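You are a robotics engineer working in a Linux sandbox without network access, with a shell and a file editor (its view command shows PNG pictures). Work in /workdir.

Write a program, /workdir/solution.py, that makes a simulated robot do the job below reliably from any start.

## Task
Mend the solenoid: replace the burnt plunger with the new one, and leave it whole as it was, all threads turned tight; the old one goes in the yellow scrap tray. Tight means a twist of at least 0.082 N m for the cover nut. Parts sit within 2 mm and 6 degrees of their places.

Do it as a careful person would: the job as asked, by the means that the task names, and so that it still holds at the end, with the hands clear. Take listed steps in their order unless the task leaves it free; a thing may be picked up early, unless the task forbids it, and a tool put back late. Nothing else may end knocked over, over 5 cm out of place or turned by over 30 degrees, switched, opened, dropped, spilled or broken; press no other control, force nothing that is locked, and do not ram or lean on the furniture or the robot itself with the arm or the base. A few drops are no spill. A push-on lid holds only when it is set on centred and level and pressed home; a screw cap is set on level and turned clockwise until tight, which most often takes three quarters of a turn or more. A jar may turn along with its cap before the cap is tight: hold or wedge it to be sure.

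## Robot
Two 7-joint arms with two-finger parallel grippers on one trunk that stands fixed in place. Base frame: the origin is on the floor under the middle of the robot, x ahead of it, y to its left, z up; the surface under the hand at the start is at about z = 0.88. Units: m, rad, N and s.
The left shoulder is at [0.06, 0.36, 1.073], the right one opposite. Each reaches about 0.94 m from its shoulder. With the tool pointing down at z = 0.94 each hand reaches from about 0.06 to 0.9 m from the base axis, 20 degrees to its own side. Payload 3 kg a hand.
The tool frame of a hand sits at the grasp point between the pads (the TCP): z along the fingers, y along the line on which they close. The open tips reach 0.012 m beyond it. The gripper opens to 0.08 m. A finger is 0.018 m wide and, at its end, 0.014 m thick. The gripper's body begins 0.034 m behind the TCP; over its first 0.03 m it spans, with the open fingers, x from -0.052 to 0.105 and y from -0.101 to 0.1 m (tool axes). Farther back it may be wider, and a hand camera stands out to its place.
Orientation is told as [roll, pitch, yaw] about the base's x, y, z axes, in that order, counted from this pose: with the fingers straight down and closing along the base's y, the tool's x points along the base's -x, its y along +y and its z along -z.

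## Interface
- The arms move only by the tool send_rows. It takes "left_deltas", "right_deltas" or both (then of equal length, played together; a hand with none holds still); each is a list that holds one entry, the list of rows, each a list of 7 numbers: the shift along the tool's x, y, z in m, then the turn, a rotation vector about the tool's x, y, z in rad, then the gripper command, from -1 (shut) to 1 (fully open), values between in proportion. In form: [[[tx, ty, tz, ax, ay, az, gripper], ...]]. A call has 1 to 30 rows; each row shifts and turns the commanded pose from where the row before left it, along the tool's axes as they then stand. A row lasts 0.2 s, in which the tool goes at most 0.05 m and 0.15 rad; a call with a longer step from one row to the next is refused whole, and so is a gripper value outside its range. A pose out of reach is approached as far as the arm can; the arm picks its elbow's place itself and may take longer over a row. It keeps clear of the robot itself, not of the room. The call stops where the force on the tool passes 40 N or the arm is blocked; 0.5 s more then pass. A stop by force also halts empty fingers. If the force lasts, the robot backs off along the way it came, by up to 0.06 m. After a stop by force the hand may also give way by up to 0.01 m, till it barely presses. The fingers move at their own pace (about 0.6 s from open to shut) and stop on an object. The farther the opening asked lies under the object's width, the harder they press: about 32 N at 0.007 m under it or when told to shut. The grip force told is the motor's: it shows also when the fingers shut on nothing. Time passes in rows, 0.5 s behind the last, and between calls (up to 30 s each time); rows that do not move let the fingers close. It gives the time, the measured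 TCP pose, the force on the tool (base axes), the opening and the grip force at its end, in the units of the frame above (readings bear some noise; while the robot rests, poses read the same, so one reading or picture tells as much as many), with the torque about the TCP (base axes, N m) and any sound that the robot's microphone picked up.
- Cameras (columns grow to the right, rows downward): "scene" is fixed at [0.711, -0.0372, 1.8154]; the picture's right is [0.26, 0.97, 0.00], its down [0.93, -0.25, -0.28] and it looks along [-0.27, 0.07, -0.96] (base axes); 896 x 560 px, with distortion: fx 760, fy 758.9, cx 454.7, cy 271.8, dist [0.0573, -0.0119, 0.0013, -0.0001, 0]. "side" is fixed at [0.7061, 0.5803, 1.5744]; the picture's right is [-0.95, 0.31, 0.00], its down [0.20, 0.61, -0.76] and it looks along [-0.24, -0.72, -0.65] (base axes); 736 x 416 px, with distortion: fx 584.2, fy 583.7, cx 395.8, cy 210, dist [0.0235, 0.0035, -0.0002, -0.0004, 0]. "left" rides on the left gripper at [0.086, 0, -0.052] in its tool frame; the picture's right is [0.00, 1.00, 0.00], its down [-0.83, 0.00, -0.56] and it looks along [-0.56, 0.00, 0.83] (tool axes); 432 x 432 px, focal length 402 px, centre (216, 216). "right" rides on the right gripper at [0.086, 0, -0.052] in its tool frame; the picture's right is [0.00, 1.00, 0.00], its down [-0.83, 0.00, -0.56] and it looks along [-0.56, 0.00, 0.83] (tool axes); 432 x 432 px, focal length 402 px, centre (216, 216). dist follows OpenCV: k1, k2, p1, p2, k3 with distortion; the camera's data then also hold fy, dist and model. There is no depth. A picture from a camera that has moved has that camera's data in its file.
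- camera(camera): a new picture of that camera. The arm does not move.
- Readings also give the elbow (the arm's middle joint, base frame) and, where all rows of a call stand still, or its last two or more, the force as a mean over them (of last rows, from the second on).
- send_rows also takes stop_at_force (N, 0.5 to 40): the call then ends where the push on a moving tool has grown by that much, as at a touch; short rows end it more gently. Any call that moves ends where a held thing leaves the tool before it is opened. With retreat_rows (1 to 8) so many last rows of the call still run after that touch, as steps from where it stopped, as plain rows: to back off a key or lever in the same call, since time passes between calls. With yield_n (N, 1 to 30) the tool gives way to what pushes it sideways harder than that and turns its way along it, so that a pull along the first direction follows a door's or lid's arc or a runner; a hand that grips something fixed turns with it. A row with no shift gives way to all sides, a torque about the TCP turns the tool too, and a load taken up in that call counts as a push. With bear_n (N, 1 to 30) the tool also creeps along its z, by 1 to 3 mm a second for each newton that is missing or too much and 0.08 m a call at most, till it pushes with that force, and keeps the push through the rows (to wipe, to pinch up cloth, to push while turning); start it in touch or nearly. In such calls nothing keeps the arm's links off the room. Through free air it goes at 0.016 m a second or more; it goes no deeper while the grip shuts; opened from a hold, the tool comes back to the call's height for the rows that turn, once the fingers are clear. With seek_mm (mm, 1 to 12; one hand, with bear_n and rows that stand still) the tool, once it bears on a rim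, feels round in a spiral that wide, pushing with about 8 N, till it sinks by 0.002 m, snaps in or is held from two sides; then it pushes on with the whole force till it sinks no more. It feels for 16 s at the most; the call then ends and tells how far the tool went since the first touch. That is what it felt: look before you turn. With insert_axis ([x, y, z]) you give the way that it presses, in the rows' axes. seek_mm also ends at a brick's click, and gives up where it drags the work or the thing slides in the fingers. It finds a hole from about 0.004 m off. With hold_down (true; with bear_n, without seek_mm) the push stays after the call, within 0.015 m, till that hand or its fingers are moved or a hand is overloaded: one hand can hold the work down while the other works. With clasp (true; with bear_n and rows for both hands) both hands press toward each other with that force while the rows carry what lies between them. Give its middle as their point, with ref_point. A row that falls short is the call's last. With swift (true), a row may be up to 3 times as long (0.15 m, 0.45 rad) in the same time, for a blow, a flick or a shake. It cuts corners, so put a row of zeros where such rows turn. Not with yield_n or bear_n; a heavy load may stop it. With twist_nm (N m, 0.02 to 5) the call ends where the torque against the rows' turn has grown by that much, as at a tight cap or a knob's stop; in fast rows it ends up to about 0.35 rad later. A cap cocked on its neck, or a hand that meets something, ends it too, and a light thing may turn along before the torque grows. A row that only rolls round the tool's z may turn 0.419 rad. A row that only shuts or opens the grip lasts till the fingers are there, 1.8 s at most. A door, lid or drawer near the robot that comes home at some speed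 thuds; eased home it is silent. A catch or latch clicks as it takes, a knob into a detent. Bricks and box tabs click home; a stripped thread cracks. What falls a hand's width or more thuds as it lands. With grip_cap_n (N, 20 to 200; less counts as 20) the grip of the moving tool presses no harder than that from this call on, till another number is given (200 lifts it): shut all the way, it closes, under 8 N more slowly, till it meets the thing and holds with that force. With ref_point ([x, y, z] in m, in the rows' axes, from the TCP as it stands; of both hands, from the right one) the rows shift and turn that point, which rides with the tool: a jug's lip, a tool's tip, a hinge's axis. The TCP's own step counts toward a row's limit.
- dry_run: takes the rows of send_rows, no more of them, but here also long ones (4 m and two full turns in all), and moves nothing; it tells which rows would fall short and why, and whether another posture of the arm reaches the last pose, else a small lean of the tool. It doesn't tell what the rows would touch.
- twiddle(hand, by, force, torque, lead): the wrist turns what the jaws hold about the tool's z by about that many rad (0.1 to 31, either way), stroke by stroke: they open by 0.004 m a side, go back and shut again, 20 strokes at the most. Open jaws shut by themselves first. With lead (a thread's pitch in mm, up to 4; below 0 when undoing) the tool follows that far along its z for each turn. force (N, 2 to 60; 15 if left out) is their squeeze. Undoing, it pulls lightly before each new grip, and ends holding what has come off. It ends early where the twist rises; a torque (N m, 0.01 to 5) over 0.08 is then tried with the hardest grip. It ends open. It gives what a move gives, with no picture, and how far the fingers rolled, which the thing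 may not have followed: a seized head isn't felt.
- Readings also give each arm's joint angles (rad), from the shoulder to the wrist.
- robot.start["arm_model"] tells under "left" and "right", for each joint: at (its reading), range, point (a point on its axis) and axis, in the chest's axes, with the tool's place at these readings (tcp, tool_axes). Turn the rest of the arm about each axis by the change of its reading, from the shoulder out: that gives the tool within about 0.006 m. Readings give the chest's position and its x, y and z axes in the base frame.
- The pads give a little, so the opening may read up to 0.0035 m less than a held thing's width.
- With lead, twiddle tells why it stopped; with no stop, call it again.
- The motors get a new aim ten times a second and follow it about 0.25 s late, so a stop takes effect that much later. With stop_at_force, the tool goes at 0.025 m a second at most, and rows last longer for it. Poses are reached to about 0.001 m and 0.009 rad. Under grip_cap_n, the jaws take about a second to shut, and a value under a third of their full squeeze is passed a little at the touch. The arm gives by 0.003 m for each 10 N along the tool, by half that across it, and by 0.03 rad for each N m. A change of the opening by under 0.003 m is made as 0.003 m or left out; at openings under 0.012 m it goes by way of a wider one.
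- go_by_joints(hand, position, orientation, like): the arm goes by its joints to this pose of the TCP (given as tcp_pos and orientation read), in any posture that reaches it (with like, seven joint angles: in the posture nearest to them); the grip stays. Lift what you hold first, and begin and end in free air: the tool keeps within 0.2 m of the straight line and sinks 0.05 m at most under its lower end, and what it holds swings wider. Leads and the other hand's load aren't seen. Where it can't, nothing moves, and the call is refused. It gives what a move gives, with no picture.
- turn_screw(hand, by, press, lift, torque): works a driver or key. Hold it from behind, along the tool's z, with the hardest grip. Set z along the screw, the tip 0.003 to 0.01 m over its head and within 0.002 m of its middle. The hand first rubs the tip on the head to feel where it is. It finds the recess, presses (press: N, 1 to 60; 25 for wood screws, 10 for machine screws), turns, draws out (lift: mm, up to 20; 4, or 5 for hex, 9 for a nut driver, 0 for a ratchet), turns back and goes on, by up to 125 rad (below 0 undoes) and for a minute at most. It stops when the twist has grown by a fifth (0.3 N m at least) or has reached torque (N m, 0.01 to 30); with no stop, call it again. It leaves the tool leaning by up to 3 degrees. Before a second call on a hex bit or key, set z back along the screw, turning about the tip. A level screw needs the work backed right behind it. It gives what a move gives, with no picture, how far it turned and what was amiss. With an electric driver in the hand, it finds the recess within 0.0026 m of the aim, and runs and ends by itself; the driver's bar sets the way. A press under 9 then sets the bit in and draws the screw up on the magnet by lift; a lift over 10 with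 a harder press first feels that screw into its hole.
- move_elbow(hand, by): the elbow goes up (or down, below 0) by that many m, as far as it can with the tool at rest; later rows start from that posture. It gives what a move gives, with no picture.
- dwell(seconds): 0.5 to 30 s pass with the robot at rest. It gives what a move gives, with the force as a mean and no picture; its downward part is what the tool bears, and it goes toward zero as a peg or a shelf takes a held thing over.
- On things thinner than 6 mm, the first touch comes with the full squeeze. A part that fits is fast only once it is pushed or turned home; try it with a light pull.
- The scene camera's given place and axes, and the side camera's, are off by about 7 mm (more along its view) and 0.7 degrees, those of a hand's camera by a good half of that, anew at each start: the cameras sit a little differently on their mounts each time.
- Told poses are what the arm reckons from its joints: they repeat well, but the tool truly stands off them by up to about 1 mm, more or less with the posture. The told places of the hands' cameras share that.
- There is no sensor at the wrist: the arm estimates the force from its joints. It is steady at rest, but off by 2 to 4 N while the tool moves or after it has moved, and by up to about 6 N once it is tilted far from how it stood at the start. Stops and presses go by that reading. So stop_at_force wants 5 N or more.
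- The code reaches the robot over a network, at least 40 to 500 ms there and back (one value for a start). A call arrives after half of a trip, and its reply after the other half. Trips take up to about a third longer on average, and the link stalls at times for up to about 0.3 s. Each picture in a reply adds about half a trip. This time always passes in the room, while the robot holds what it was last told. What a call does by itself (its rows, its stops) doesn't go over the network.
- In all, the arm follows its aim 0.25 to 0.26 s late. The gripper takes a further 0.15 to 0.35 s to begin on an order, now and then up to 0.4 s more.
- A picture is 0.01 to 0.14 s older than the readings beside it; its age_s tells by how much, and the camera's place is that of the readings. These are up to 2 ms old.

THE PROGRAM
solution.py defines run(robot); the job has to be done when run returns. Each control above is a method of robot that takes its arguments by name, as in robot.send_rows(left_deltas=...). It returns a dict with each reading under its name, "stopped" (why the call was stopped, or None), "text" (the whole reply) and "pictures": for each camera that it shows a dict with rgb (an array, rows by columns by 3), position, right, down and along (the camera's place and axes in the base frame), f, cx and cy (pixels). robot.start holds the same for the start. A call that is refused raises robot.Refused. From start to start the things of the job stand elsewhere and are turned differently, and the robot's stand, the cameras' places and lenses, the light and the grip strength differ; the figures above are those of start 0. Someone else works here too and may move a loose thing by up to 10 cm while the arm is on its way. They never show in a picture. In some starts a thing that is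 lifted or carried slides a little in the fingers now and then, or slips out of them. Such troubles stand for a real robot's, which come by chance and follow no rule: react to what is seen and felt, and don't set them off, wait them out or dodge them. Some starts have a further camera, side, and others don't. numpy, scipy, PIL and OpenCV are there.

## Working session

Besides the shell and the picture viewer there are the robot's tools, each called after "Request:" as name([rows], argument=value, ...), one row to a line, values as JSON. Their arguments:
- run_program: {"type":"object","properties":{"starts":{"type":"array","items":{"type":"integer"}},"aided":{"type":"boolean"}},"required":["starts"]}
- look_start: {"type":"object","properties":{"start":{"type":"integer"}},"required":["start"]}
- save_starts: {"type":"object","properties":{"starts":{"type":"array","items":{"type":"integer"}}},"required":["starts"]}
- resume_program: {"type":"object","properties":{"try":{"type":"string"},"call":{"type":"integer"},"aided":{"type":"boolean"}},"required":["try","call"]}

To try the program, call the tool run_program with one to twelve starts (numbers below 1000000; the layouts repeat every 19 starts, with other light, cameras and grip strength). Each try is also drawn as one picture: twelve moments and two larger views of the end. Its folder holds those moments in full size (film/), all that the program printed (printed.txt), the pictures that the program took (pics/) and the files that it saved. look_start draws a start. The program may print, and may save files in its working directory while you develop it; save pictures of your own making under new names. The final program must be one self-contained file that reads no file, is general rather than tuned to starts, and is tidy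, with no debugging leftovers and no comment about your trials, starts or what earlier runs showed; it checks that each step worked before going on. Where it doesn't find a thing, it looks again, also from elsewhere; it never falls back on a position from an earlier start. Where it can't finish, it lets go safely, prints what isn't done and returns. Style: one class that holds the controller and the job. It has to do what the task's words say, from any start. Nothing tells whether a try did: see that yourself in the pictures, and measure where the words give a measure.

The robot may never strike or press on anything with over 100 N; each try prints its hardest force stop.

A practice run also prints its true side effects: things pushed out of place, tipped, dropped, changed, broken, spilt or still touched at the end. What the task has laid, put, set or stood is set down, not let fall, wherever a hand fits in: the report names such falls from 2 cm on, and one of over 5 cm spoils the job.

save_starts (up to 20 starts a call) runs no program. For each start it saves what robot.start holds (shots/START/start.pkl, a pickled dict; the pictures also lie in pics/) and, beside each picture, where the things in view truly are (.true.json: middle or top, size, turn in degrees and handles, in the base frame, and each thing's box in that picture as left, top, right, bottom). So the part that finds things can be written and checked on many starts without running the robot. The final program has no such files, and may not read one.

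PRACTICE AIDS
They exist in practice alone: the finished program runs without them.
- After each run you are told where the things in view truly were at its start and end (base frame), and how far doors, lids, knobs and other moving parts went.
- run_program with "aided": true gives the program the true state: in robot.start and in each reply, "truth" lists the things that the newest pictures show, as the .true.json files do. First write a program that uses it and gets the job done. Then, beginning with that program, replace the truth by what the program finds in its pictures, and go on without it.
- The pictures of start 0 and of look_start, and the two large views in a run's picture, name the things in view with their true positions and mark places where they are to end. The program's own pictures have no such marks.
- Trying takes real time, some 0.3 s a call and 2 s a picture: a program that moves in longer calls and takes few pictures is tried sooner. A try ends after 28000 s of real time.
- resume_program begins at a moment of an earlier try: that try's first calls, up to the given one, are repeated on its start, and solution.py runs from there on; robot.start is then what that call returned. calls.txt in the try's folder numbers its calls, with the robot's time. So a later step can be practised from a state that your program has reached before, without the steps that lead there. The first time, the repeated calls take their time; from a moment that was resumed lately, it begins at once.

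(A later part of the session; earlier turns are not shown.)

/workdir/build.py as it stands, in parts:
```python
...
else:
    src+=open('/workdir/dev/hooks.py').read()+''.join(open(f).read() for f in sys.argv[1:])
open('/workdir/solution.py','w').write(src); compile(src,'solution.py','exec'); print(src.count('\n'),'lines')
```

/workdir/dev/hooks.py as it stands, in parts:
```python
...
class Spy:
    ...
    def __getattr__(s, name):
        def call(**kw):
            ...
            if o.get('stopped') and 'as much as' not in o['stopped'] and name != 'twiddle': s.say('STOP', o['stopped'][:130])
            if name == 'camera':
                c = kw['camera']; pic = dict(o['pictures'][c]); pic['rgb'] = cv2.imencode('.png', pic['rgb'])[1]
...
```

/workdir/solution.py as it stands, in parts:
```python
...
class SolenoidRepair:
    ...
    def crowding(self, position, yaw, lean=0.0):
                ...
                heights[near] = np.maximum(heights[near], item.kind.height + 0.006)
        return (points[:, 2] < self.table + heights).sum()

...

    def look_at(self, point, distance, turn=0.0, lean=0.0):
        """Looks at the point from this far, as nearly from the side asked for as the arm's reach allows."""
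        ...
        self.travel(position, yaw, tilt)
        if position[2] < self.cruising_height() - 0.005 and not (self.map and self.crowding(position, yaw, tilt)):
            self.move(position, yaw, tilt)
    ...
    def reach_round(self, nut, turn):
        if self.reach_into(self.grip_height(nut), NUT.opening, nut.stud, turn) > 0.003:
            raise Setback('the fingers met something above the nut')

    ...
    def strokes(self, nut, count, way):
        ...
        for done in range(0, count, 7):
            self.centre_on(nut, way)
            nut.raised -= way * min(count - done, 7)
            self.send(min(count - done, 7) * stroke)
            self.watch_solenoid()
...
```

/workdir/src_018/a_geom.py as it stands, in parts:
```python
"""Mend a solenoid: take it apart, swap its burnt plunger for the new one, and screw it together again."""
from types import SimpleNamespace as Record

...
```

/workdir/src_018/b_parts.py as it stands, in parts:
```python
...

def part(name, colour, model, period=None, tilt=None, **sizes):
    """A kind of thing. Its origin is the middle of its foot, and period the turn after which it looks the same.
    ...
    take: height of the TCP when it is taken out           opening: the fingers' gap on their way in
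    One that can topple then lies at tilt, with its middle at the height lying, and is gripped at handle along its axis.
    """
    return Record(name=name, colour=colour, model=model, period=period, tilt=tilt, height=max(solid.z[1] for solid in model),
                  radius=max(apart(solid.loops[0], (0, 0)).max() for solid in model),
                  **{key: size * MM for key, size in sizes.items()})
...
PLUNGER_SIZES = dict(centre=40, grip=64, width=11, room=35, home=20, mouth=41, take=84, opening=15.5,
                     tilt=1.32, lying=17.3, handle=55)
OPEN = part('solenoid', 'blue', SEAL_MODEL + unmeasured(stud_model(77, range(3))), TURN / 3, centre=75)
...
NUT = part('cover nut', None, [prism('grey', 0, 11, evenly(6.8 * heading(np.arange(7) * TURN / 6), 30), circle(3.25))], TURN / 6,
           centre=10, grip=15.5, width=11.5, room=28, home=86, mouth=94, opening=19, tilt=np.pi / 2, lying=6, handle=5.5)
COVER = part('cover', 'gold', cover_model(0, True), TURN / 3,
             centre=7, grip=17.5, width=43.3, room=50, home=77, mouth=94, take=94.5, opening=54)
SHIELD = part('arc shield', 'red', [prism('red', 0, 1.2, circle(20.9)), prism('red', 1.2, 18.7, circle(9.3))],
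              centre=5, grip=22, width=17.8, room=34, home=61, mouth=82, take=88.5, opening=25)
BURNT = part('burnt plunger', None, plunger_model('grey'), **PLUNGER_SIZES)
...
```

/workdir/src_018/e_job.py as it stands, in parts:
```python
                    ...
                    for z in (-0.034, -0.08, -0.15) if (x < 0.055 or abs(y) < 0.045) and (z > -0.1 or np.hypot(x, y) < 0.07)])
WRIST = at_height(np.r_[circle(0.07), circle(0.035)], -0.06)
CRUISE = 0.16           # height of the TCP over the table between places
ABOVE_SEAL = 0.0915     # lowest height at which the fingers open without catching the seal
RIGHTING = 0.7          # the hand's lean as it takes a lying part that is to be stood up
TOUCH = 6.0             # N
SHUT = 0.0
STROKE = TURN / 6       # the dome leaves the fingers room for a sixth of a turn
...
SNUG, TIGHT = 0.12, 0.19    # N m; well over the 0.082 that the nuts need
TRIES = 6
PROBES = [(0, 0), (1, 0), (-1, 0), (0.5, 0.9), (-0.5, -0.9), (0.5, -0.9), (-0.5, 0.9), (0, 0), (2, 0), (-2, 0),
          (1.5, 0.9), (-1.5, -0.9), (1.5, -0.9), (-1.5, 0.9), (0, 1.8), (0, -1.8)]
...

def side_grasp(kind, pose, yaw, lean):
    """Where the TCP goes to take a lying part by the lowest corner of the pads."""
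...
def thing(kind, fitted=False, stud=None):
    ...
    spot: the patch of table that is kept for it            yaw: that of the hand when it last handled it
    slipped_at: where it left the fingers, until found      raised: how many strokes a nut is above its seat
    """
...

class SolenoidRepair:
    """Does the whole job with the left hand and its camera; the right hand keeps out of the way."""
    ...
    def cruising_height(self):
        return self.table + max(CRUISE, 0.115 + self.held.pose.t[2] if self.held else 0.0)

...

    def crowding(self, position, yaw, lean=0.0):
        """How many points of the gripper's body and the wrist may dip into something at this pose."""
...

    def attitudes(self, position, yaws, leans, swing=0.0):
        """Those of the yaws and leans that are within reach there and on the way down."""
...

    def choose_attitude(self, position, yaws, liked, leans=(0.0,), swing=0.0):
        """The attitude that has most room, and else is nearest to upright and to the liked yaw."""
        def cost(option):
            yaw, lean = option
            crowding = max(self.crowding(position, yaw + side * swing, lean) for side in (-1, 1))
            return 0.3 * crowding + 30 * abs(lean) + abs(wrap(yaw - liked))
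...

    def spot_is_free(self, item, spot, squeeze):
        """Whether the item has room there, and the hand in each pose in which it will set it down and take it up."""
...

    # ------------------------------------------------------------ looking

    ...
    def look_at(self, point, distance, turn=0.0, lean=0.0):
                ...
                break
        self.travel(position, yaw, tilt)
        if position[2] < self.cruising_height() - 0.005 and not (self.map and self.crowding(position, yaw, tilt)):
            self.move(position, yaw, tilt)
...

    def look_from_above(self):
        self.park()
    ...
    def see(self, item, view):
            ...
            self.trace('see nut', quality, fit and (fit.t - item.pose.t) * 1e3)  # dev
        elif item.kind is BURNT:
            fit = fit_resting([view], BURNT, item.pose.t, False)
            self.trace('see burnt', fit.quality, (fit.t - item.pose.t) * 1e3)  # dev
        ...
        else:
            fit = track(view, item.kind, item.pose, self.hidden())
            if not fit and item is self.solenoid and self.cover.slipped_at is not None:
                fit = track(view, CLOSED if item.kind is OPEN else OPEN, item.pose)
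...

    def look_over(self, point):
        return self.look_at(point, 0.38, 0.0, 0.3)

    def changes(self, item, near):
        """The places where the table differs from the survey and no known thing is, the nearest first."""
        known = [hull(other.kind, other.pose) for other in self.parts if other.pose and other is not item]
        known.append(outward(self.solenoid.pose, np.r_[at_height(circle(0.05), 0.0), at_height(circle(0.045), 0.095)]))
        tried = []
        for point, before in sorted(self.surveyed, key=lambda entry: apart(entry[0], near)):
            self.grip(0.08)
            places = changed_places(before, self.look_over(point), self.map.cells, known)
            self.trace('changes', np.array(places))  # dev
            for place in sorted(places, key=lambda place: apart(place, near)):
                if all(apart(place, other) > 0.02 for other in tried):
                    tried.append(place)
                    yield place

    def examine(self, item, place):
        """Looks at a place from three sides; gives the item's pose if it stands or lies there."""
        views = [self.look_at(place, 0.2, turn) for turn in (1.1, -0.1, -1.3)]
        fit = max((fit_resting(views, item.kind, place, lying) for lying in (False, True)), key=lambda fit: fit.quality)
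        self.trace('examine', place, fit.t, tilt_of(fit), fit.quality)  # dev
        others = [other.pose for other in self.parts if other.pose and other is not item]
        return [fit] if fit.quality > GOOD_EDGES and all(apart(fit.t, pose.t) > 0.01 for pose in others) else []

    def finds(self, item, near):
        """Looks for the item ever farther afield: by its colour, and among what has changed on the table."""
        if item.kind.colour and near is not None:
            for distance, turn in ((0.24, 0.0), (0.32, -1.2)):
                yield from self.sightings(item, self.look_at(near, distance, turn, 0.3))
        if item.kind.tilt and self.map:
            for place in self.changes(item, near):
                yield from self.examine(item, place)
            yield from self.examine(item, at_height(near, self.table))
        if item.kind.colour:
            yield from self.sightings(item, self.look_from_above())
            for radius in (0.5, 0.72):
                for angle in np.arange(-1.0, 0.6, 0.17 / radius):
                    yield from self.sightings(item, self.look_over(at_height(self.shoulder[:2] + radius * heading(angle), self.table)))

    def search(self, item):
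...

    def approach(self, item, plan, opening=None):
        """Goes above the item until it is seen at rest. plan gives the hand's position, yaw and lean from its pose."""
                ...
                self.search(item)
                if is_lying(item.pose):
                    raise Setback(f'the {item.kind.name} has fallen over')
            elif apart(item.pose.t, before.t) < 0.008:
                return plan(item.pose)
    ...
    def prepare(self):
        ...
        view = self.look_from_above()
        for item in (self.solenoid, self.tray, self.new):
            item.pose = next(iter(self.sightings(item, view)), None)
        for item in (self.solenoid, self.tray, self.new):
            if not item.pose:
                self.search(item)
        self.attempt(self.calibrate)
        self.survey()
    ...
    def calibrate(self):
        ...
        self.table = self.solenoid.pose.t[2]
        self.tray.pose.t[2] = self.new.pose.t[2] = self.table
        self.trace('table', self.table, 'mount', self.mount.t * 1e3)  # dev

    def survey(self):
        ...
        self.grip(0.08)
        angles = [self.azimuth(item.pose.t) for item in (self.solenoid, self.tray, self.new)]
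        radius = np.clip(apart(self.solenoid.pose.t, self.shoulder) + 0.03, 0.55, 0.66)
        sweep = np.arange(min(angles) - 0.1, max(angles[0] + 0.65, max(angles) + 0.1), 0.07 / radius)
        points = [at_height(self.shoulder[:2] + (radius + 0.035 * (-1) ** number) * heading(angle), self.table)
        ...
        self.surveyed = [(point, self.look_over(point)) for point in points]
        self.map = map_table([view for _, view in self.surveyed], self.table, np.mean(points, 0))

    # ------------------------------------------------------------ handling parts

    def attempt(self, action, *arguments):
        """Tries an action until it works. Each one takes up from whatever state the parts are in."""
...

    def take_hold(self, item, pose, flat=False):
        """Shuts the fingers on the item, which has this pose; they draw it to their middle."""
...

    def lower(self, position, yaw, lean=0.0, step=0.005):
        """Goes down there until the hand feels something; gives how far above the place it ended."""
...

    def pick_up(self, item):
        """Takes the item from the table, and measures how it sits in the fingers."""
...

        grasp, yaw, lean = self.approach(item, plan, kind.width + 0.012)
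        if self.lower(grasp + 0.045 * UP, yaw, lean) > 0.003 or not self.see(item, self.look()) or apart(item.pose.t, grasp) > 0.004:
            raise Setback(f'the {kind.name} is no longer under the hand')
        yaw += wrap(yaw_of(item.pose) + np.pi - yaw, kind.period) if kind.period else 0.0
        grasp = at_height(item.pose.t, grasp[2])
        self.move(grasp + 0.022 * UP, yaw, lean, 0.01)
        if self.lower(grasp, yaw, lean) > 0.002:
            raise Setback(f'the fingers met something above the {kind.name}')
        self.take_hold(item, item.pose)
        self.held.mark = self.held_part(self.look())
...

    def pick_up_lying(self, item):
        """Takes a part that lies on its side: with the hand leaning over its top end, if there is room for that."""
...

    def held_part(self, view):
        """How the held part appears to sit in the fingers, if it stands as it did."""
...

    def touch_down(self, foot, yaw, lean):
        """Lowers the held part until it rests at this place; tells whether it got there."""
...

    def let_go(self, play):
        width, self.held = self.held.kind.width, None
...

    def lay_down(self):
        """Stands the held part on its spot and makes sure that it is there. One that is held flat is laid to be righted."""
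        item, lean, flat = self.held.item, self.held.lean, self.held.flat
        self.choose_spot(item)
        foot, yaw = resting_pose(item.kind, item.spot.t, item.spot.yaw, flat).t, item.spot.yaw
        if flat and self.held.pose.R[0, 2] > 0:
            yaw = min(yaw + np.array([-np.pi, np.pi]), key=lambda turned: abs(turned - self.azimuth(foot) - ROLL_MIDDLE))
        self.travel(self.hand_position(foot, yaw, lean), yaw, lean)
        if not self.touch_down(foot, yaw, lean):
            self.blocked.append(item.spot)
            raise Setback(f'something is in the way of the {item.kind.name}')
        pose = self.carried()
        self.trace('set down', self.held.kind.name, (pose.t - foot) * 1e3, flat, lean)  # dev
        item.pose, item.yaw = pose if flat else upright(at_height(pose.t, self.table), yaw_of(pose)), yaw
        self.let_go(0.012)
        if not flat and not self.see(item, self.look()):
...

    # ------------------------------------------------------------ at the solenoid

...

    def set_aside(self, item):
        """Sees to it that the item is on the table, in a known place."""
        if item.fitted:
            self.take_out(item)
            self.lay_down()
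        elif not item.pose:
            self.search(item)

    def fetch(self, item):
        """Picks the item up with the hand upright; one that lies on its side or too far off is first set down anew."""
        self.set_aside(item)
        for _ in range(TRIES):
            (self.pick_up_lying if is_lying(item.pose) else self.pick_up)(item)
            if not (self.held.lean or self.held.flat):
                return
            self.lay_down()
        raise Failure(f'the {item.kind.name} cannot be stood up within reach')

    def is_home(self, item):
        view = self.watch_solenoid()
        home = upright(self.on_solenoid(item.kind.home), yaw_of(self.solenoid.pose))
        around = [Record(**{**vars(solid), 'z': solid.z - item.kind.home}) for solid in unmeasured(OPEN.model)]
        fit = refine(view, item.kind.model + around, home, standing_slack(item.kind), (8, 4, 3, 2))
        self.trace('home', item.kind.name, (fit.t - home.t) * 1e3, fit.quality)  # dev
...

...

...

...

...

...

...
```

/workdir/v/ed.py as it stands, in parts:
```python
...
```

```bash
cd /workdir; cat > v/p4.py <<'E'
exec(open('/workdir/v/ed.py').read())
# parts
sub(B,'def part(name, colour, model, period=None, tilt=None, **sizes):','def part(name, colour, model, period=None, tilt=None, leeway=1.0, **sizes):')
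sub(B,'''    One that can topple then lies at tilt, with its middle at the height lying, and is gripped at handle along its axis.
''','''    handle: height at which it is gripped when fallen      leeway: tilt from which it drops back on its foot
    One that topples easily then lies at tilt, with its middle at the height lying.
''')
sub(B,'period=period, tilt=tilt, height=max(solid.z[1] for solid in model),\n                  radius','period=period, tilt=tilt, leeway=leeway,\n                  height=max(solid.z[1] for solid in model), radius')
sub(B,'tilt=1.32, lying=17.3, handle=55)','handle=55, leeway=0.08, tilt=1.32, lying=17.3)')
sub(B,'opening=19, tilt=np.pi / 2, lying=6, handle=5.5)','opening=19,\n           handle=6, leeway=0.62, tilt=np.pi / 2, lying=6)')
sub(B,'take=94.5, opening=54)','take=94.5, opening=54, handle=11)')
sub(B,'take=88.5, opening=25)','take=88.5, opening=25, handle=13.5)')

# constants and helpers
sub(J,"WRIST = at_height","FINGER = np.array([[x, y, z] for x in (-0.009, 0.009) for y, z in ((0.002, 0.01), (0.014, 0.01), (0.018, -0.008), (0.028, -0.02))])\nWRIST = at_height")
sub(J,"CRUISE = 0.16           # height of the TCP over the table between places\n","CRUISE, LOOKOUT = 0.16, 0.18    # heights of the TCP over the table: between places, and to look about\n")
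sub(J,"RIGHTING = 0.7          # the hand's lean as it takes a lying part that is to be stood up\n","RIGHTING = 0.7          # the hand's lean as it takes a lying part that is to be stood up\nLEANS = (-0.45, -0.3, -0.15, 0.0, 0.2, 0.45, RIGHTING, 0.85)\n")
sub(J,"TRIES = 6\n","TRIES = 8\n")
between(J,'def side_grasp(','class SolenoidRepair','''def leaning_grasp(kind, pose, yaw, lean):
    """Where the TCP goes to take the part's handle with the lowest corner of the pads."""
    return outward(pose, kind.handle * UP) - tool_axes(yaw, lean) @ np.array([-7 * lean, 0, 6.5]) * MM


def grasp_outcome(kind, pose, yaw, lean):
    """What comes of taking the part with the hand in this attitude.

    slant: its tilt in the fingers          skew: how far the fingers have to swing it round
    stands: whether it can be stood up      lean: the hand's lean for that, or else for laying it down as it was
    """
    axis = pose.R[:, 2] @ tool_axes(yaw, lean)
    slant = wrap(np.arctan2(axis[0], -axis[2]), np.pi if kind is NUT else TURN)
    righted = np.clip(slant, -0.29 - 7 * kind.handle, LEANS[-1])
    stands = abs(slant - righted) < kind.leeway and abs(axis[1]) < 0.4
    lean = righted if stands else lean
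    return Record(slant=slant, skew=abs(axis[1]), stands=stands, lean=lean if abs(lean) > 0.05 else 0.0)


def thing(kind, fitted=False, stud=None):
    """What is known of one thing.

    pose: where it is, if it is loose and has been seen     fitted: whether it is in its place on the solenoid
    spot: the patch of table that is kept for it            yaw: that of the hand when it last handled it
    lost_at: where it was lost, until it is found           barred: attitudes in which the hand didn't get to it
    raised: how many strokes a nut is above its seat
    """
    return Record(kind=kind, stud=stud, fitted=fitted, pose=None, spot=None, yaw=None, lost_at=None, barred=[], raised=0)


''')
s=open(J).read().replace('slipped_at','lost_at'); open(J,'w').write(s)
sub(J,"return self.table + max(CRUISE, 0.115 + self.held.pose.t[2] if self.held else 0.0)","return self.table + max(CRUISE, 0.115 + np.linalg.norm(self.held.pose.t) if self.held else 0.0)")

between(J,'    def crowding(','    def attitudes(','''    def obstacles(self, ignored):
        """The known things as upright cylinders with a margin: their middles, radii and heights."""
        found = [(self.solenoid.pose.t, radius, height) for radius, height in ((0.058, 0.058), (0.038, 0.083), (0.028, 0.099))]
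        found += [(self.on_solenoid(0.0, stud), 0.013, 0.099) for stud in range(len(STUDS))]
        for item in self.parts:
            if item.pose and item is not ignored:
                middle, body = middle_of(item.kind, item.pose), hull(item.kind, item.pose)
                found.append((middle, apart(body, middle).max() + 0.008, body[:, 2].max() - self.table + 0.005))
        return found

    def crowding(self, position, yaw, lean=0.0, item=None):
        """How many points of the hand may dip into something at this pose; with an item, its fingers count as well."""
        fingers = [(FINGER + [0, item.kind.width / 2 + 0.007, 0]) * [1, side, 1] for side in (-1, 1)] if item else []
        points = outward(frame(position, tool_axes(yaw, lean)), np.vstack([GRIPPER, *fingers]))
        points = np.r_[points, self.wrist(position, yaw, lean) + WRIST]
        points = points[points[:, 2] < max(self.table + 0.2, points[:, 2].min() + MM)]
        heights = map_value(self.map.heights, self.map.corner, points[None])[0]
        for middle, radius, height in self.obstacles(item):
            heights = np.maximum(heights, height * (apart(points, middle) < radius))
        return (points[:, 2] < self.table + heights - 2 * MM).sum()

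''')
between(J,'    def spot_is_free(','    # ------------------------------------------------------------ looking','''    def spot_is_free(self, item, spot, squeeze=0.85, risk=0):
        """Whether the item has room there, and the hand in each pose in which it will set it down and take it up."""
        others = [(self.solenoid.pose, 0.06), (self.tray.pose, 0.075)] + [(blocked, 0.04) for blocked in self.blocked]
        others += [(other.pose or other.spot, other.kind.room) for other in self.parts if other is not item]
        if any(apart(spot.t, pose.t) < squeeze * (item.kind.room + room) for pose, room in others if pose):
            return False
        hands = [(spot.t + item.kind.grip * UP, spot.yaw, 0.0)]
        if self.held:
            grasp = self.resting_grasp(spot.t, spot.yaw, self.held.lean)
            hands.append((grasp, spot.yaw, self.held.lean))
            if not self.held.stands:
                way = spot.yaw + np.pi * (self.held.slant > 0 and item.kind is not NUT)
                hands.append((grasp, self.azimuth(grasp) + ROLL_MIDDLE + wrap(way - self.azimuth(grasp) - ROLL_MIDDLE), RIGHTING))
        return all(self.reaches(grasp, yaw, lean) and self.reaches(at_height(grasp, self.table + LOOKOUT), yaw, lean)
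                   and self.crowding(grasp, yaw, lean, item) <= risk for grasp, yaw, lean in hands)

    def choose_spot(self, item):
        """Keeps a patch of bare table near the solenoid for the item, with a yaw at which the gripper fits there."""
        if item.spot and self.spot_is_free(item, item.spot):
            return
        cells, room = self.map.cells[::6, ::6].reshape(-1, 3), self.map.room[::6, ::6].ravel()
        cost = apart(cells, self.solenoid.pose.t) - 3 * np.minimum(room, 0.075)
        for squeeze, risk in ((1.0, 0), (0.85, 0), (0.7, 3), (0.7, 30)):
            usable = np.flatnonzero((room > squeeze * (item.kind.room + 0.015)) & (apart(cells, self.shoulder) > 0.36))
            for cell in cells[usable[np.argsort(cost[usable])]]:
                for turn in (0.0, -0.5, 0.5, -1.0, 1.0, -1.5, 1.5, -2.2, -2.9):
                    item.spot = Record(t=cell, yaw=self.azimuth(cell) + turn)
                    if self.spot_is_free(item, item.spot, squeeze, risk):
                        return
        item.spot = None
        raise Failure(f'there is no room on the table for the {item.kind.name}')

''')
between(J,'        self.travel(position, yaw, tilt)\n        if position[2] <','    def look_from_above','''        position[2] = max(position[2], self.table + 0.112)
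        self.travel(at_height(position, max(position[2], self.table + LOOKOUT)), yaw, tilt)
        if position[2] < self.table + LOOKOUT - 0.005 and not (self.map and self.crowding(position, yaw, tilt, self.cover)):
            self.move(position, yaw, tilt)
        return self.look()

''')
between(J,"        elif item.kind is BURNT:\n            fit = fit_resting","        else:\n            fit = track(","")
between(J,'    def look_over(','    def approach(','''    def look_over(self, point):
        return self.look_at(point, 0.38, 0.0, 0.3)

    def lookouts(self, near):
        """Views ever farther afield: round a place, from the scene camera, then over all the table within reach."""
        for turn in (0.0, -1.5, 1.3) if near is not None else ():
            yield self.look_at(near, 0.3, turn, 0.3)
        yield self.look_from_above()
        for radius in (0.5, 0.72):
            for angle in np.arange(-1.0, 0.6, 0.17 / radius):
                yield self.look_over(at_height(self.shoulder[:2] + radius * heading(angle), self.table))

    def changes(self, item, near):
        """The places where the bare table differs from the survey and no known thing is, the nearest first."""
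        known = [hull(other.kind, other.pose) for other in self.parts if other.pose and other is not item]
        known.append(outward(self.solenoid.pose, np.r_[at_height(circle(0.06), 0.0), at_height(circle(0.045), 0.095)]))
        for point, before in sorted(self.surveyed, key=lambda entry: apart(entry[0], near)):
            self.grip(0.08)
            places = changed_places(before, self.look_over(point), self.map.cells, self.map.room > 0.004, known)
            self.trace('changes', str(np.array(places)[..., :2]).replace('\\n', ''))  # dev
            yield from sorted(places, key=lambda place: apart(place, near))

    def suspects(self, item, near):
        """The places where a lost part may have come to rest, the likeliest first."""
        near, centre = at_height(near, self.table), self.solenoid.pose.t
        ring = centre + at_height(0.055 * heading(np.arange(7) * TURN / 7), 0.0)
        for view in islice(self.lookouts(near), 3) if item.kind.colour else ():
            yield from (place for place in colour_places(view, item.kind, self.table) if apart(place, near) < 0.2)
        yield from [self.on_solenoid(0.08)] if apart(near, centre) < 0.05 else [near]
        yield from self.changes(item, near)
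        yield from sorted(ring, key=lambda place: apart(place, near))
        yield from outward(self.tray.pose, np.array([[-0.022, 0, 0], [0.022, 0, 0]]))
        for view in islice(self.lookouts(near), 3, None) if item.kind.colour else ():
            yield from (place for place in colour_places(view, item.kind, self.table) if apart(place, self.shoulder) < 0.9)

    def examine(self, item, place):
        """Looks at a place from three sides, past the solenoid; gives the item's pose if it is there."""
        def is_hidden(turn):
            return place[2] < self.table + 0.05 > apart(place[:2] - 0.05 * heading(self.azimuth(place) + turn), self.solenoid.pose.t) + self.table

        kind, self.opening = item.kind, 0.08
        views = [self.look_at(place, 0.2, turn) for turn in sorted(sorted((1.1, -0.1, -1.3, -2.3, -3.2, 1.7), key=is_hidden)[:3])]
        if kind.tilt:
            fit = fit_by_edges(views, kind, place)
            good = fit.quality > GOOD_EDGES and (kind is NUT or shows_orange(views, fit) == (kind is NEW))
        else:
            fit = fit_by_colour(views, kind, place, [hull(OPEN, self.solenoid.pose)])
            good = fit.quality > GOOD_OVERLAP
        self.trace('examine', place, middle_of(kind, fit) * 1e3, tilt_of(fit), fit.quality, good)  # dev
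        twins = [other.pose for other in self.parts if other.pose and other is not item and other.kind is kind]
        return fit if good and all(apart(fit.t, pose.t) > 0.009 for pose in twins) else None

    def finds(self, item, near):
        """Sightings of a thing that has to stand, or else what a close look shows at each place where it may be."""
        if item.kind.period in (TRAY.period, OPEN.period) and item not in self.parts:
            for view in self.lookouts(near):
                yield from self.sightings(item, view)
            return
        tried = []
        for place in self.suspects(item, self.solenoid.pose.t if near is None else near):
            if all(np.linalg.norm(place - other) > 0.018 for other in tried):
                tried.append(place)
                yield self.examine(item, place)

    def search(self, item):
        """Finds an item that isn't where it was last seen."""
        self.trace('SEARCH', item.kind.name)  # dev
        before = item.pose
        if item in self.parts:
            item.pose, item.lost_at = None, middle_of(item.kind, before) if before else item.lost_at
        fit = next(filter(None, self.finds(item, item.pose.t if item.pose else item.lost_at)), None)
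        if not fit:
            raise Failure(f'the {item.kind.name} is nowhere to be seen')
        item.pose, item.lost_at = counted_on(fit, before, item.kind) if item is self.solenoid and before else fit, None

''')
sub(J,'''                if is_lying(item.pose):
                    raise Setback(f'the {item.kind.name} has fallen over')
''','''                if item in self.parts and not self.is_handy(item):
                    raise Setback(f'the {item.kind.name} has been moved')
''')
sub(J,'''        for item in (self.solenoid, self.tray, self.new):
            if not item.pose:
                self.search(item)
        self.attempt(self.calibrate)
        self.survey()
''','''        for item in (self.solenoid, self.tray):
            if not item.pose:
                self.search(item)
        self.attempt(self.calibrate)
        self.survey()
        self.set_aside(self.new)
''')
sub(J,"        self.tray.pose.t[2] = self.new.pose.t[2] = self.table\n","")
sub(J,'''        angles = [self.azimuth(item.pose.t) for item in (self.solenoid, self.tray, self.new)]
''','''        known = [(item, radius, height) for item, radius, height
                 in ((self.solenoid, 0.065, 0.0), (self.tray, 0.07, 0.03), (self.new, 0.035, 0.0)) if item.pose]
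        angles = [self.azimuth(item.pose.t) for item, _, _ in known]
''')
sub(J,"max(angles[0] + 0.65, max(angles) + 0.1)","max(angles[0] + 0.65, max(angles) + 0.1, 0.4)")
sub(J,'''self.table, np.mean(points, 0))
''','''self.table, np.mean(points, 0))
        for item, radius, height in known:
            item.pose.t[2] = self.table
            self.map.heights[apart(self.map.cells, item.pose.t) < radius] = height
''')
between(J,'    def take_hold(','    def lower(','''    def resting_grasp(self, place, yaw, lean):
        """Where the TCP has to be for the held part to rest with its middle over this place."""
        pose = compose(frame(np.zeros(3), tool_axes(yaw, lean)), self.held.pose)
        return place - at_height(middle_of(self.held.kind, pose), hull(self.held.kind, pose)[:, 2].min())

    def take_hold(self, item, pose):
        """Shuts the fingers on the item, which has this pose; they draw it to their middle."""
        self.grip(SHUT)
        if abs(self.readings['left_finger_gap'] - item.kind.width) > 2.5 * MM:
            item.fitted = item.fitted and item.lost_at is None
            raise Setback(f'the fingers missed the {item.kind.name}')
        self.held = grasp_outcome(item.kind, pose, *self.attitude())
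        self.held.item, self.held.kind, self.held.pose = item, item.kind, relative(self.tool(), pose)
        self.held.pose.t[1] = 0.0
        item.pose, item.fitted, item.lost_at, item.barred = None, False, None, []

''')
between(J,'    def pick_up(self','        grasp, yaw, lean = self.approach(item','''    def upright_yaws(self, item):
        start = yaw_of(item.pose) + np.pi if item.kind.period else item.yaw or 0.0
        return start + np.arange(0, TURN, item.kind.period or TURN / 24)

    def is_handy(self, item):
        """Whether the item stands on the table where the upright hand has room to take it."""
        grasp = item.pose.t + item.kind.grip * UP
        risk = 30 if item.spot and apart(item.spot.t, grasp) < 0.02 else 0
        return (tilt_of(item.pose) < (0.3 if item.kind.tilt else 0.07) and item.pose.t[2] < self.table + 0.003
                and any(self.crowding(grasp, yaw, 0.0, item) <= risk
                        for yaw, _ in self.attitudes(grasp, self.upright_yaws(item), [0.0])))

    def pick_up(self, item):
        """Takes a handy item from the table, and measures how it sits in the fingers."""
        kind = item.kind

        def plan(pose):
            grasp = at_height(pose.t, self.table + kind.grip)
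            liked = self.azimuth(grasp) if item.yaw is None else item.yaw
            return grasp, *self.choose_attitude(grasp, self.upright_yaws(item), liked, item=item)

        item.pose = upright(at_height(item.pose.t, self.table), yaw_of(item.pose))
''')
sub(J,"def choose_attitude(self, position, yaws, liked, leans=(0.0,), swing=0.0):","def choose_attitude(self, position, yaws, liked, leans=(0.0,), swing=0.0, item=None):")
sub(J,"self.crowding(position, yaw + side * swing, lean) for side in (-1, 1))","self.crowding(position, yaw + side * swing, lean, item) for side in (-1, 1))")
between(J,'    def pick_up_lying(','    def held_part(','''    def pick_up_anyhow(self, item):
        """Takes a part that is toppled, tilted, hemmed in or far off, with the hand leaning as it must."""
        def cost(option):
            outcome, crowding = grasp_outcome(kind, pose, *option), self.crowding(leaning_grasp(kind, pose, *option), *option, item)
            barred = sum(abs(wrap(option[0] - yaw)) < 0.5 and abs(option[1] - lean) < 0.3 for yaw, lean in item.barred)
            return (4 * (crowding > 0) + 0.2 * crowding + 12 * barred + 6 * (not outcome.stands) + 100 * (abs(outcome.slant) > 1.65)
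                    + (4 if kind is NUT else 40) * outcome.skew ** 2 + outcome.skew + abs(option[1]) + abs(outcome.lean)
                    + 0.2 * abs(option[0] - self.azimuth(pose.t)))

        if tilt_of(item.pose) < 0.07 and item.kind.colour and item.pose.t[2] < self.table + 0.003:
            if not self.see(item, self.look_at(item.pose.t + item.kind.centre * UP, 0.2)):
                self.search(item)
        kind, pose = item.kind, item.pose
        options = self.attitudes(outward(pose, kind.handle * UP), bearing(pose.R[:, 2]) + np.arange(24) * TURN / 24, LEANS)
        if not options or min(map(cost, options)) > 100:
            raise Failure(f'the {kind.name} lies where the hand cannot take it')
        yaw, lean = min(options, key=cost)
        grasp = leaning_grasp(kind, pose, yaw, lean)
        self.trace('ANYHOW', kind.name, yaw - self.azimuth(grasp), lean, 'crowding', self.crowding(grasp, yaw, lean, item), 'cost', cost((yaw, lean)), vars(grasp_outcome(kind, pose, yaw, lean)))  # dev
        self.travel(grasp, yaw, lean, kind.width + 0.015)
        item.pose, item.lost_at = None, middle_of(kind, pose)
        item.barred.append((yaw, lean))
        if self.lower(grasp + 0.015 * UP, yaw, lean) > 0.003 or self.lower(grasp, yaw, lean, 0.003) > 0.004:
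            raise Setback(f'the hand met something above the {kind.name}')
        self.take_hold(item, pose)
        self.rise(0.025, 0.008)

''')
between(J,'    def touch_down(','    def let_go(','''    def touch_down(self, place, yaw, lean):
        """Lowers the held part until it rests at this place; tells whether it got there."""
        position = self.resting_grasp(place, yaw, lean)
        return self.lower(position + 0.016 * UP, yaw, lean) < 0.004 and self.lower(position - 0.006 * UP, yaw, lean, 0.002) < 0.018

''')
between(J,'    def lay_down(','    # ------------------------------------------------------------ at the solenoid','''    def lay_down(self):
        """Sets the held part down on its spot, standing if it can be, and makes sure where it is."""
        held, item = self.held, self.held.item
        self.choose_spot(item)
        self.travel(self.resting_grasp(item.spot.t, item.spot.yaw, held.lean), item.spot.yaw, held.lean)
        if not self.touch_down(item.spot.t, item.spot.yaw, held.lean):
            self.blocked.append(item.spot)
            raise Setback(f'something is in the way of the {item.kind.name}')
        self.trace('set down', self.held.kind.name, (self.carried().t - item.spot.t) * 1e3, held.stands, held.lean)  # dev
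        item.pose, item.yaw = upright(item.spot.t, yaw_of(self.carried())), item.spot.yaw
        self.let_go(0.012)
        if not (held.stands and self.see(item, self.look_at(item.pose.t, 0.2) if held.lean else self.look())):
            self.search(item)

''')
between(J,'    def set_aside(','    def is_home(','''    def set_aside(self, item):
        """Sees to it that the item is off the solenoid, in a known place."""
        if item.fitted:
            self.take_out(item)
            self.lay_down()
        elif not item.pose:
            self.search(item)
        if item.pose.t[2] > self.table + 0.04:
            self.pick_up_anyhow(item)
            self.lay_down()

    def fetch(self, item):
        """Picks the item up with the hand upright; one that cannot be taken so is first set down anew."""
        for _ in range(TRIES):
            self.set_aside(item)
            if item.kind is not BURNT and self.is_handy(item):
                return self.pick_up(item)
            self.pick_up_anyhow(item)
            if item.kind is BURNT and self.held.stands and not self.held.lean:
                return
            self.lay_down()
        raise Failure(f'the {item.kind.name} cannot be stood up within reach')

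''')
sub(J,"loose = self.tool().t[2] - before > 1.2 * MM","loose = self.tool().t[2] - before > 0.6 * MM")
between(J,'    def screw_on(','    # ------------------------------------------------------------ the job','''    def is_tight(self):
        """Gives a snug nut its last twist. A weak grip rides up on its corners before that torque is reached."""
        if self.twist(0.3, TIGHT):
            return True
        self.grip(SHUT)
        gap = self.readings['left_finger_gap']
        self.trace('gap', gap)  # dev
        self.grip(NUT.opening)
        return gap > NUT.width + 0.45 * MM

    def screw_on(self, nut):
        if nut.fitted and nut.raised < THREAD_STROKES:
            self.reach_round(nut, STROKE / 2)
        else:
            self.start_nut(nut)
        self.strokes(nut, nut.raised - 2, 1)
        for _ in range(TRIES):
            self.centre_on(nut, 1)
            if self.twist(STROKE, SNUG) and self.is_tight():
                self.rise(0.03, 0.01)
                self.look()  # dev
                return
            nut.raised -= 1
            self.watch_solenoid()
        raise Setback('the nut does not draw tight')

''')
between(J,'    def scrap_plunger(','    def steps(','''    def scrap_plunger(self):
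        def plan(pose):
            place = pose.t + STEP_UP * UP - 0.015 * at_height(heading(self.azimuth(pose.t)), 0.0)
            liked = self.azimuth(place)
            return place, *self.choose_attitude(place + BURNT.grip * UP, liked + np.arange(-3, 4) * 0.3, liked, (0.0, -0.1, -0.2))

        (self.take_out if self.burnt.fitted else self.fetch)(self.burnt)
        for _ in range(TRIES):
            place, yaw, lean = self.approach(self.tray, plan)
            self.travel(self.resting_grasp(place, yaw, lean), yaw, lean)
            if self.touch_down(place, yaw, lean) and self.is_over_tray(self.look()):
                break
        else:
            raise Setback('the plunger does not get down into the tray')
        self.burnt.pose = self.carried()
        self.let_go(0.012)
        self.look()  # dev

''')
sub(J,"        if item.kind.period in (TRAY.period, OPEN.period) and item not in self.parts:","        if item in (self.solenoid, self.tray):")
sub(A,'from types import','from itertools import islice\nfrom types import')
E
python v/p4.py; grep -n "is_lying\|resting_pose\|fit_resting\|\.flat\|side_grasp" src/*.py
```

```text
src/c_vision.py:97:        for i in np.flatnonzero(facing != np.roll(facing, 1)) if number == 0 else []:
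src/e_job.py:241:            usable = np.flatnonzero((room > squeeze * (item.kind.room + 0.015)) & (apart(cells, self.shoulder) > 0.36))
```

```bash
cd /workdir; cat > v/p5.py <<'E'
exec(open('/workdir/v/ed.py').read())
sub(B,'period=period, tilt=tilt, leeway=leeway,',"period=period, tilt=tilt, leeway=leeway, portable='grip' in sizes,")
s=open(J).read()
s=s.replace("if item in (self.solenoid, self.tray):\n            for view","if not item.kind.portable:\n            for view").replace("if item in self.parts and","if item.kind.portable and").replace("        if item in self.parts:\n","        if item.kind.portable:\n")
open(J,'w').write(s)
between(J,'    def crowding(','        points = np.r_[points, self.wrist','''    def crowding(self, position, yaw, lean=0.0, item=None):
        """How many points of the hand may dip into something at this pose, with the fingers round the item if one is given."""
        finger = FINGER + [0, (item.kind.width + 0.014 if item else self.opening) / 2, 0]
        points = outward(frame(position, tool_axes(yaw, lean)), np.r_[GRIPPER, finger, finger * [1, -1, 1]])
''')
sub(J,"        points = points[points[:, 2] < max(self.table + 0.2, points[:, 2].min() + MM)]\n","")
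sub(J,"self.table + heights - 2 * MM).sum()","self.table + heights).sum()")
sub(J,"self.crowding(position, yaw, tilt, self.cover)","self.crowding(position, yaw, tilt)")
sub(J,"def look_at(self, point, distance, turn=0.0, lean=0.0):","def look_at(self, point, distance, turn=0.0, lean=0.0, opening=None):")
sub(J,"self.table + LOOKOUT)), yaw, tilt)","self.table + LOOKOUT)), yaw, tilt, opening)")
sub(J,"return self.look_at(point, 0.38, 0.0, 0.3)","return self.look_at(point, 0.38, 0.0, 0.3, None if self.held else 0.08)")
sub(J,"            self.grip(0.08)\n            places = changed","            places = changed")
between(J,'        def is_hidden(turn):','        if kind.tilt:\n            fit = fit_by_edges','''        def is_hidden(turn):
            return place[2] < self.table + 0.05 and apart(place[:2] - 0.05 * heading(self.azimuth(place) + turn), self.solenoid.pose.t) < 0.05

        kind, turns = item.kind, sorted((1.1, -0.1, -1.3, -2.3, -3.2, 1.7), key=is_hidden)[:3]
        views = [self.look_at(place, 0.2, turn) for turn in sorted(turns)]
''')
sub(J,'''        twins = [other''','''        if tilt_of(fit) < (0.3 if kind.tilt else 0.07) and fit.t[2] < self.table + 0.003:
            fit = upright(at_height(middle_of(kind, fit), self.table), yaw_of(fit))
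        twins = [other''')
sub(J,'''    def is_handy(self, item):''','''    def is_standing(self, item):
        return tilt_of(item.pose) < 0.01 and item.pose.t[2] < self.table + 0.01

    def is_handy(self, item):''')
between(J,"        return (tilt_of(item.pose) < (0.3 if","    def pick_up(self",'''        return self.is_standing(item) and any(self.crowding(grasp, yaw, 0.0, item) <= risk
                                              for yaw, _ in self.attitudes(grasp, self.upright_yaws(item), [0.0]))

''')
sub(J,"        item.pose = upright(at_height(item.pose.t, self.table), yaw_of(item.pose))\n","")
sub(J,'''        if tilt_of(item.pose) < 0.07 and item.kind.colour and item.pose.t[2] < self.table + 0.003:
            if not self.see(item, self.look_at(item.pose.t + item.kind.centre * UP, 0.2)):
                self.search(item)
''','''        if item.kind.colour and self.is_standing(item) and not self.see(item, self.look_at(middle_of(item.kind, item.pose), 0.2)):
            self.search(item)
''')
between(J,'    def take_hold(','        self.held = grasp_outcome','''    def note_miss(self, item):
        """A part that the fingers twice don't find in its place on the solenoid has to be searched for."""
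        item.fitted, item.lost_at = item.fitted and item.lost_at is None, self.tool().t
        raise Setback(f'the fingers missed the {item.kind.name}')

    def close_on(self, item):
        self.grip(SHUT)
        if abs(self.readings['left_finger_gap'] - item.kind.width) > 2.5 * MM:
            self.note_miss(item)

    def take_hold(self, item, pose):
        """Shuts the fingers on the item, which has this pose; they draw it to their middle."""
        self.close_on(item)
''')
sub(J,"            raise Setback('the fingers met something above the nut')","            self.note_miss(nut)")
sub(J,'''        self.centre_on(nut, way)
        self.grip(SHUT)
        before''','''        self.centre_on(nut, way)
        self.close_on(nut)
        before''')
sub('/workdir/dev/hooks.py',"            if name == 'camera':","            if o.get('stopped') and 'as much as' in o['stopped'] and kw.get('stop_at_force') and o['left_tcp_pos'][2] > 0.985: s.say('TOUCH', o['left_tcp_pos'], o['left_contact_force'])\n            if name == 'camera':")
E
python v/p5.py
cat > dev/drop.py <<'E'

# forced drops: each carry lets go once with some chance, somewhere on the way
class Drop(Dev):
    def __init__(s, robot):
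        super().__init__(robot)
        s.rng = np.random.default_rng(int(abs(robot.start['left_tcp_pos'][0]) * 1e6) + SEED); s.dropped = set(); s.travelling = False
    def travel(s, *a, **k):
        s.travelling = True
        try: super().travel(*a, **k)
        finally: s.travelling = False
    def send(s, rows, **o):
        if s.held and s.travelling and len(rows) >= 4 and not o and np.abs(np.array(rows)[:, :2]).sum() > 0.05 and s.robot.tag not in s.dropped:
            s.dropped.add(s.robot.tag)
            if s.rng.random() < CHANCE.get(s.held.kind.name, 0.5):
                n = int(s.rng.integers(0, len(rows) - 1)); wide = row(s.held.kind.width + 0.008)[6]
                cut = [r[:6] + [wide if i >= n else r[6]] for i, r in enumerate((rows + 3 * [row(0)])[:n + 3])]
                for i in range(0, len(cut), 30): s.readings = s.robot.send_rows(left_deltas=[cut[i:i + 30]])
                s.readings = s.robot.send_rows(left_deltas=[[row(0)]])
                s.trace('DROPPED', s.held.kind.name, n, len(rows), 'from centre', apart(s.tool().t, s.solenoid.pose.t))
                s.note_slip()
        return super().send(rows, **o)
Dev = Drop
SEED, CHANCE = 1, {'cover nut': 0.4, 'cover': 0.5, 'arc shield': 0.5, 'new plunger': 0.7, 'burnt plunger': 0.7}
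E
cat build.py; python build.py dev/drop.py; python -m pyflakes solution.py 2>&1 | head; python -c "import solution"
```

```text
import sys,glob,re
src=''.join(open(f).read() for f in sorted(glob.glob('/workdir/src/*.py')))
if len(sys.argv)>1 and sys.argv[1]=='final':
    src=''.join(l for l in src.splitlines(True) if not l.rstrip().endswith('# dev'))
else:
    src+=open('/workdir/dev/hooks.py').read()+''.join(open(f).read() for f in sys.argv[1:])
open('/workdir/solution.py','w').write(src); compile(src,'solution.py','exec'); print(src.count('\n'),'lines')
1668 lines
python3.13: No module named pyflakes
```

```bash
cd /workdir; cat > v/lint.py <<'E'
import ast,sys,builtins,re
src=open('/workdir/solution.py').read(); t=ast.parse(src)
defined={n.id for n in ast.walk(t) if isinstance(n,ast.Name) and isinstance(n.ctx,ast.Store)}|{n.name for n in ast.walk(t) if isinstance(n,(ast.FunctionDef,ast.ClassDef))}|{a.arg for a in ast.walk(t) if isinstance(a,ast.arg)}|{(a.asname or a.name).split('.')[0] for n in ast.walk(t) if isinstance(n,(ast.Import,ast.ImportFrom)) for a in n.names}|{n.name for n in ast.walk(t) if isinstance(n,ast.ExceptHandler)}|set(dir(builtins))
print('undefined',{n.id for n in ast.walk(t) if isinstance(n,ast.Name)}-defined)
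attrs={n.attr for n in ast.walk(t) if isinstance(n,ast.Attribute) and isinstance(n.value,ast.Name) and n.value.id=='self' and isinstance(n.ctx,ast.Load)}
have={n.attr for n in ast.walk(t) if isinstance(n,ast.Attribute) and isinstance(n.ctx,ast.Store)}|{n.name for n in ast.walk(t) if isinstance(n,ast.FunctionDef)}
print('no attr',attrs-have)
tops=[n.name for n in ast.walk(t) if isinstance(n,(ast.FunctionDef,ast.ClassDef))]+[x.id for n in t.body if isinstance(n,ast.Assign) for x in ast.walk(n) if isinstance(x,ast.Name) and isinstance(x.ctx,ast.Store)]
print('unused',[n for n in set(tops) if len(re.findall(r'\b'+n+r'\b',src))<2])
print('long lines',sum(len(l)>130 for l in src.split('\n')))
E
python v/lint.py
cat > v/t5.py <<'E'
import sys,time,pickle; sys.path.insert(0,'/workdir'); sys.path.insert(0,'/workdir/v')
exec(open('/workdir/v/t3.py').read().split("if __name__")[0])
exec(open('/workdir/src/e_job.py').read())
start=pickle.load(open('/workdir/shots/0/start.pkl','rb'))
SolenoidRepair.trace=lambda s,*a: print('   ',*a)
def job(r):
    L=load(r); M,S=loadmap(r); j=SolenoidRepair(Record(start=start)); j.map=M; j.table=S['table']
    e=L[0]; j.solenoid.pose=truth(e,'solenoid body'); j.tray.pose=truth(e,'yellow scrap tray') or [truth(x,'yellow scrap tray') for x in L if x['truth'] and tr(x,'yellow scrap tray')][0]; j.new.pose=[truth(x,'new plunger') for x in L if x['truth'] and tr(x,'new plunger')][0]
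    for item,radius,height in ((j.solenoid, 0.065, 0.0), (j.tray, 0.07, 0.03), (j.new, 0.035, 0.0)): M.heights[apart(M.cells,item.pose.t)<radius]=height
    return j,L
if __name__=='__main__':
    ims=[]
    for r in sys.argv[2:]:
        j,L=job(r); M=j.map; t=time.time()
        try:
            for item in (j.cover,j.shield,*j.nuts): j.choose_spot(item)
        except Failure as f: print(f)
        print(r,round(time.time()-t,1),j.is_handy(j.new))
        im=mapim(M,[V(e) for e in L if e['tag']=='find the parts' and e['cam']=='left' and e['read']['left_finger_gap']>.07]).copy()
        for it in (j.cover,j.shield,*j.nuts):
            if it.spot: p=((it.spot.t[:2]-M.corner)/MAP_CELL)[::-1]; cv2.circle(im,tuple(np.int32(p)),int(it.kind.radius/MAP_CELL),(255,0,255),1)
        ims.append(im[60:400,40:480].copy())
    mont(ims,int(sys.argv[1]))
E
python v/t5.py 3 018_start{3,16,17,7,5,10}
```

```text
undefined set()
no attr set()
unused ['__getattr__']
long lines 21
018_start3 5.2 True
018_start16 2.3 True
018_start17 0.4 True
018_start7 0.6 True
018_start5 0.5 False
018_start10 0.2 False
```

View /workdir/my/m.png

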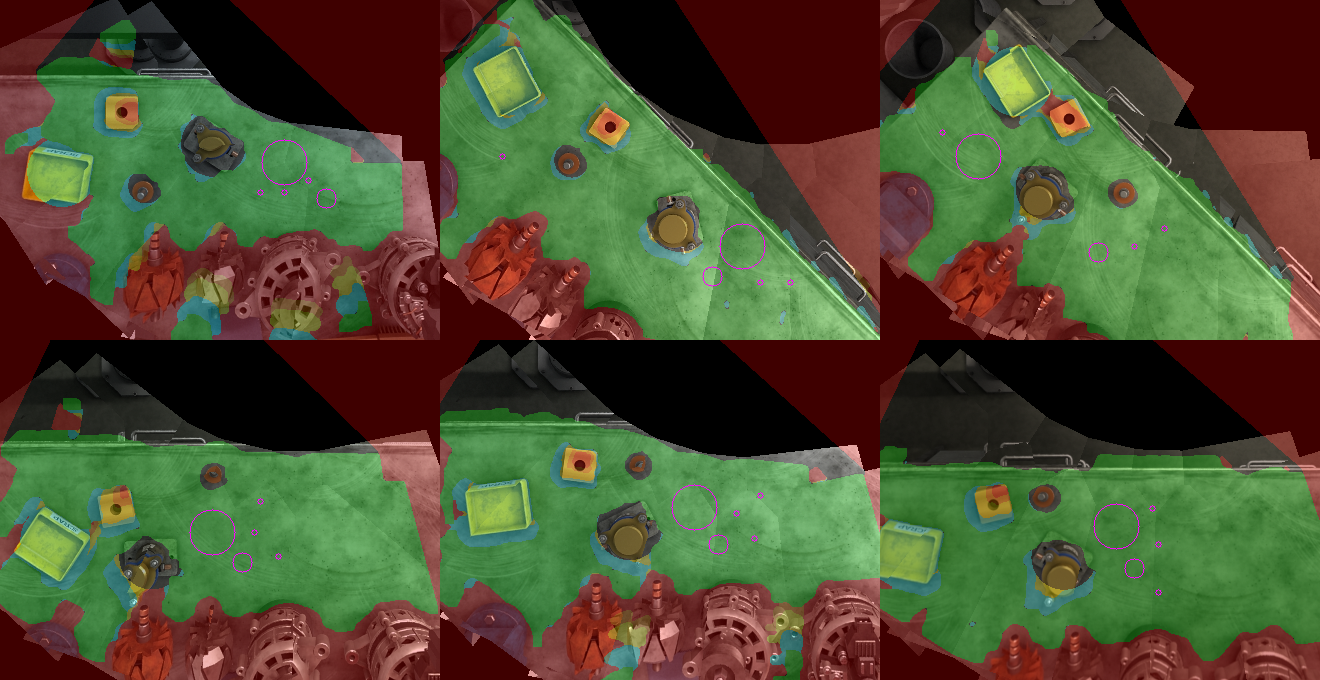

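```bash
cd /workdir; cat > v/p6.py <<'E'
exec(open('/workdir/v/ed.py').read())
between(J,'    def crowding(','    def attitudes(','''    def crowding(self, position, yaw, lean=0.0, item=None):
        """How many points of the hand may dip into something at this pose, with the fingers round the item if one is given.

        The map only bounds heights from above, so the known things count for more.
        """
        finger = FINGER + [0, (item.kind.width + 0.014 if item else self.opening) / 2, 0]
        points = outward(frame(position, tool_axes(yaw, lean)), np.r_[GRIPPER, finger, finger * [1, -1, 1]])
        points = np.r_[points, self.wrist(position, yaw, lean) + WRIST] - self.table * UP
        mapped = points[:, 2] < map_value(self.map.heights, self.map.corner, points[None])[0]
        known = [(points[:, 2] < height) & (apart(points, middle) < radius) for middle, radius, height in self.obstacles(item)]
        return mapped.sum() + 10 * (np.any(known, 0) | (points[:, 2] < 0)).sum()

''')
between(J,"        risk = 30 if item.spot","    def pick_up(self",'''        return self.is_standing(item) and not item.barred and any(
            self.crowding(grasp, yaw, 0.0, item) < 30 for yaw, _ in self.attitudes(grasp, self.upright_yaws(item), [0.0]))

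''')
between(J,"        if self.lower(grasp + 0.045 * UP, yaw, lean) > 0.003 or not","        yaw += wrap(yaw_of(item.pose)",'''        self.descend_on(item, grasp + 0.045 * UP, yaw, lean)
        if not self.see(item, self.look()) or apart(item.pose.t, grasp) > 0.004:
            raise Setback(f'the {kind.name} is no longer under the hand')
''')
between(J,"        if self.lower(grasp, yaw, lean) > 0.002:","        self.take_hold(item, item.pose)","        self.descend_on(item, grasp, yaw, lean)\n")
between(J,"        item.barred.append((yaw, lean))\n        if self.lower(grasp + 0.015","        self.take_hold(item, pose)\n        self.rise(0.025",'''        self.descend_on(item, grasp + 0.015 * UP, yaw, lean)
        self.descend_on(item, grasp, yaw, lean, 0.003)
''')
sub(J,'''    def upright_yaws(self''','''    def descend_on(self, item, position, yaw, lean, step=0.005):
        if self.lower(position, yaw, lean, step) > 0.003:
            item.barred.append((yaw, lean))
            raise Setback(f'the hand met something on its way to the {item.kind.name}')

    def upright_yaws(self''')
sub(J,"(4 * (crowding > 0) + 0.2 * crowding + 12 * barred","(np.sqrt(crowding) + 12 * barred")
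E
python v/p6.py; cat >> v/t5.py <<'E'
E
python - <<'E'
import sys; sys.argv=['x','3']
exec(open('/workdir/v/t5.py').read().split("if __name__=='__main__':\n    ims")[0])
for s in (2,3,4,5,6,7,8,9,10,16,17,18):
    j,L=job('018_start%d'%s); g=j.new.pose.t+NEW.grip*UP
    print(s,j.is_handy(j.new),min([j.crowding(g,y,0.,j.new) for y,_ in j.attitudes(g,j.upright_yaws(j.new),[0.])] or [None]),end='; ')
E
python build.py dev/drop.py; python v/lint.py
```

```text
2 True 0; 3 True 0; 4 True 0; 5 True 7; 6 True 0; 7 True 0; 8 False 88; 9 True 0; 10 True 1; 16 True 0; 17 True 0; 18 True 0; 1673 lines
undefined set()
no attr set()
unused ['__getattr__']
long lines 19
```

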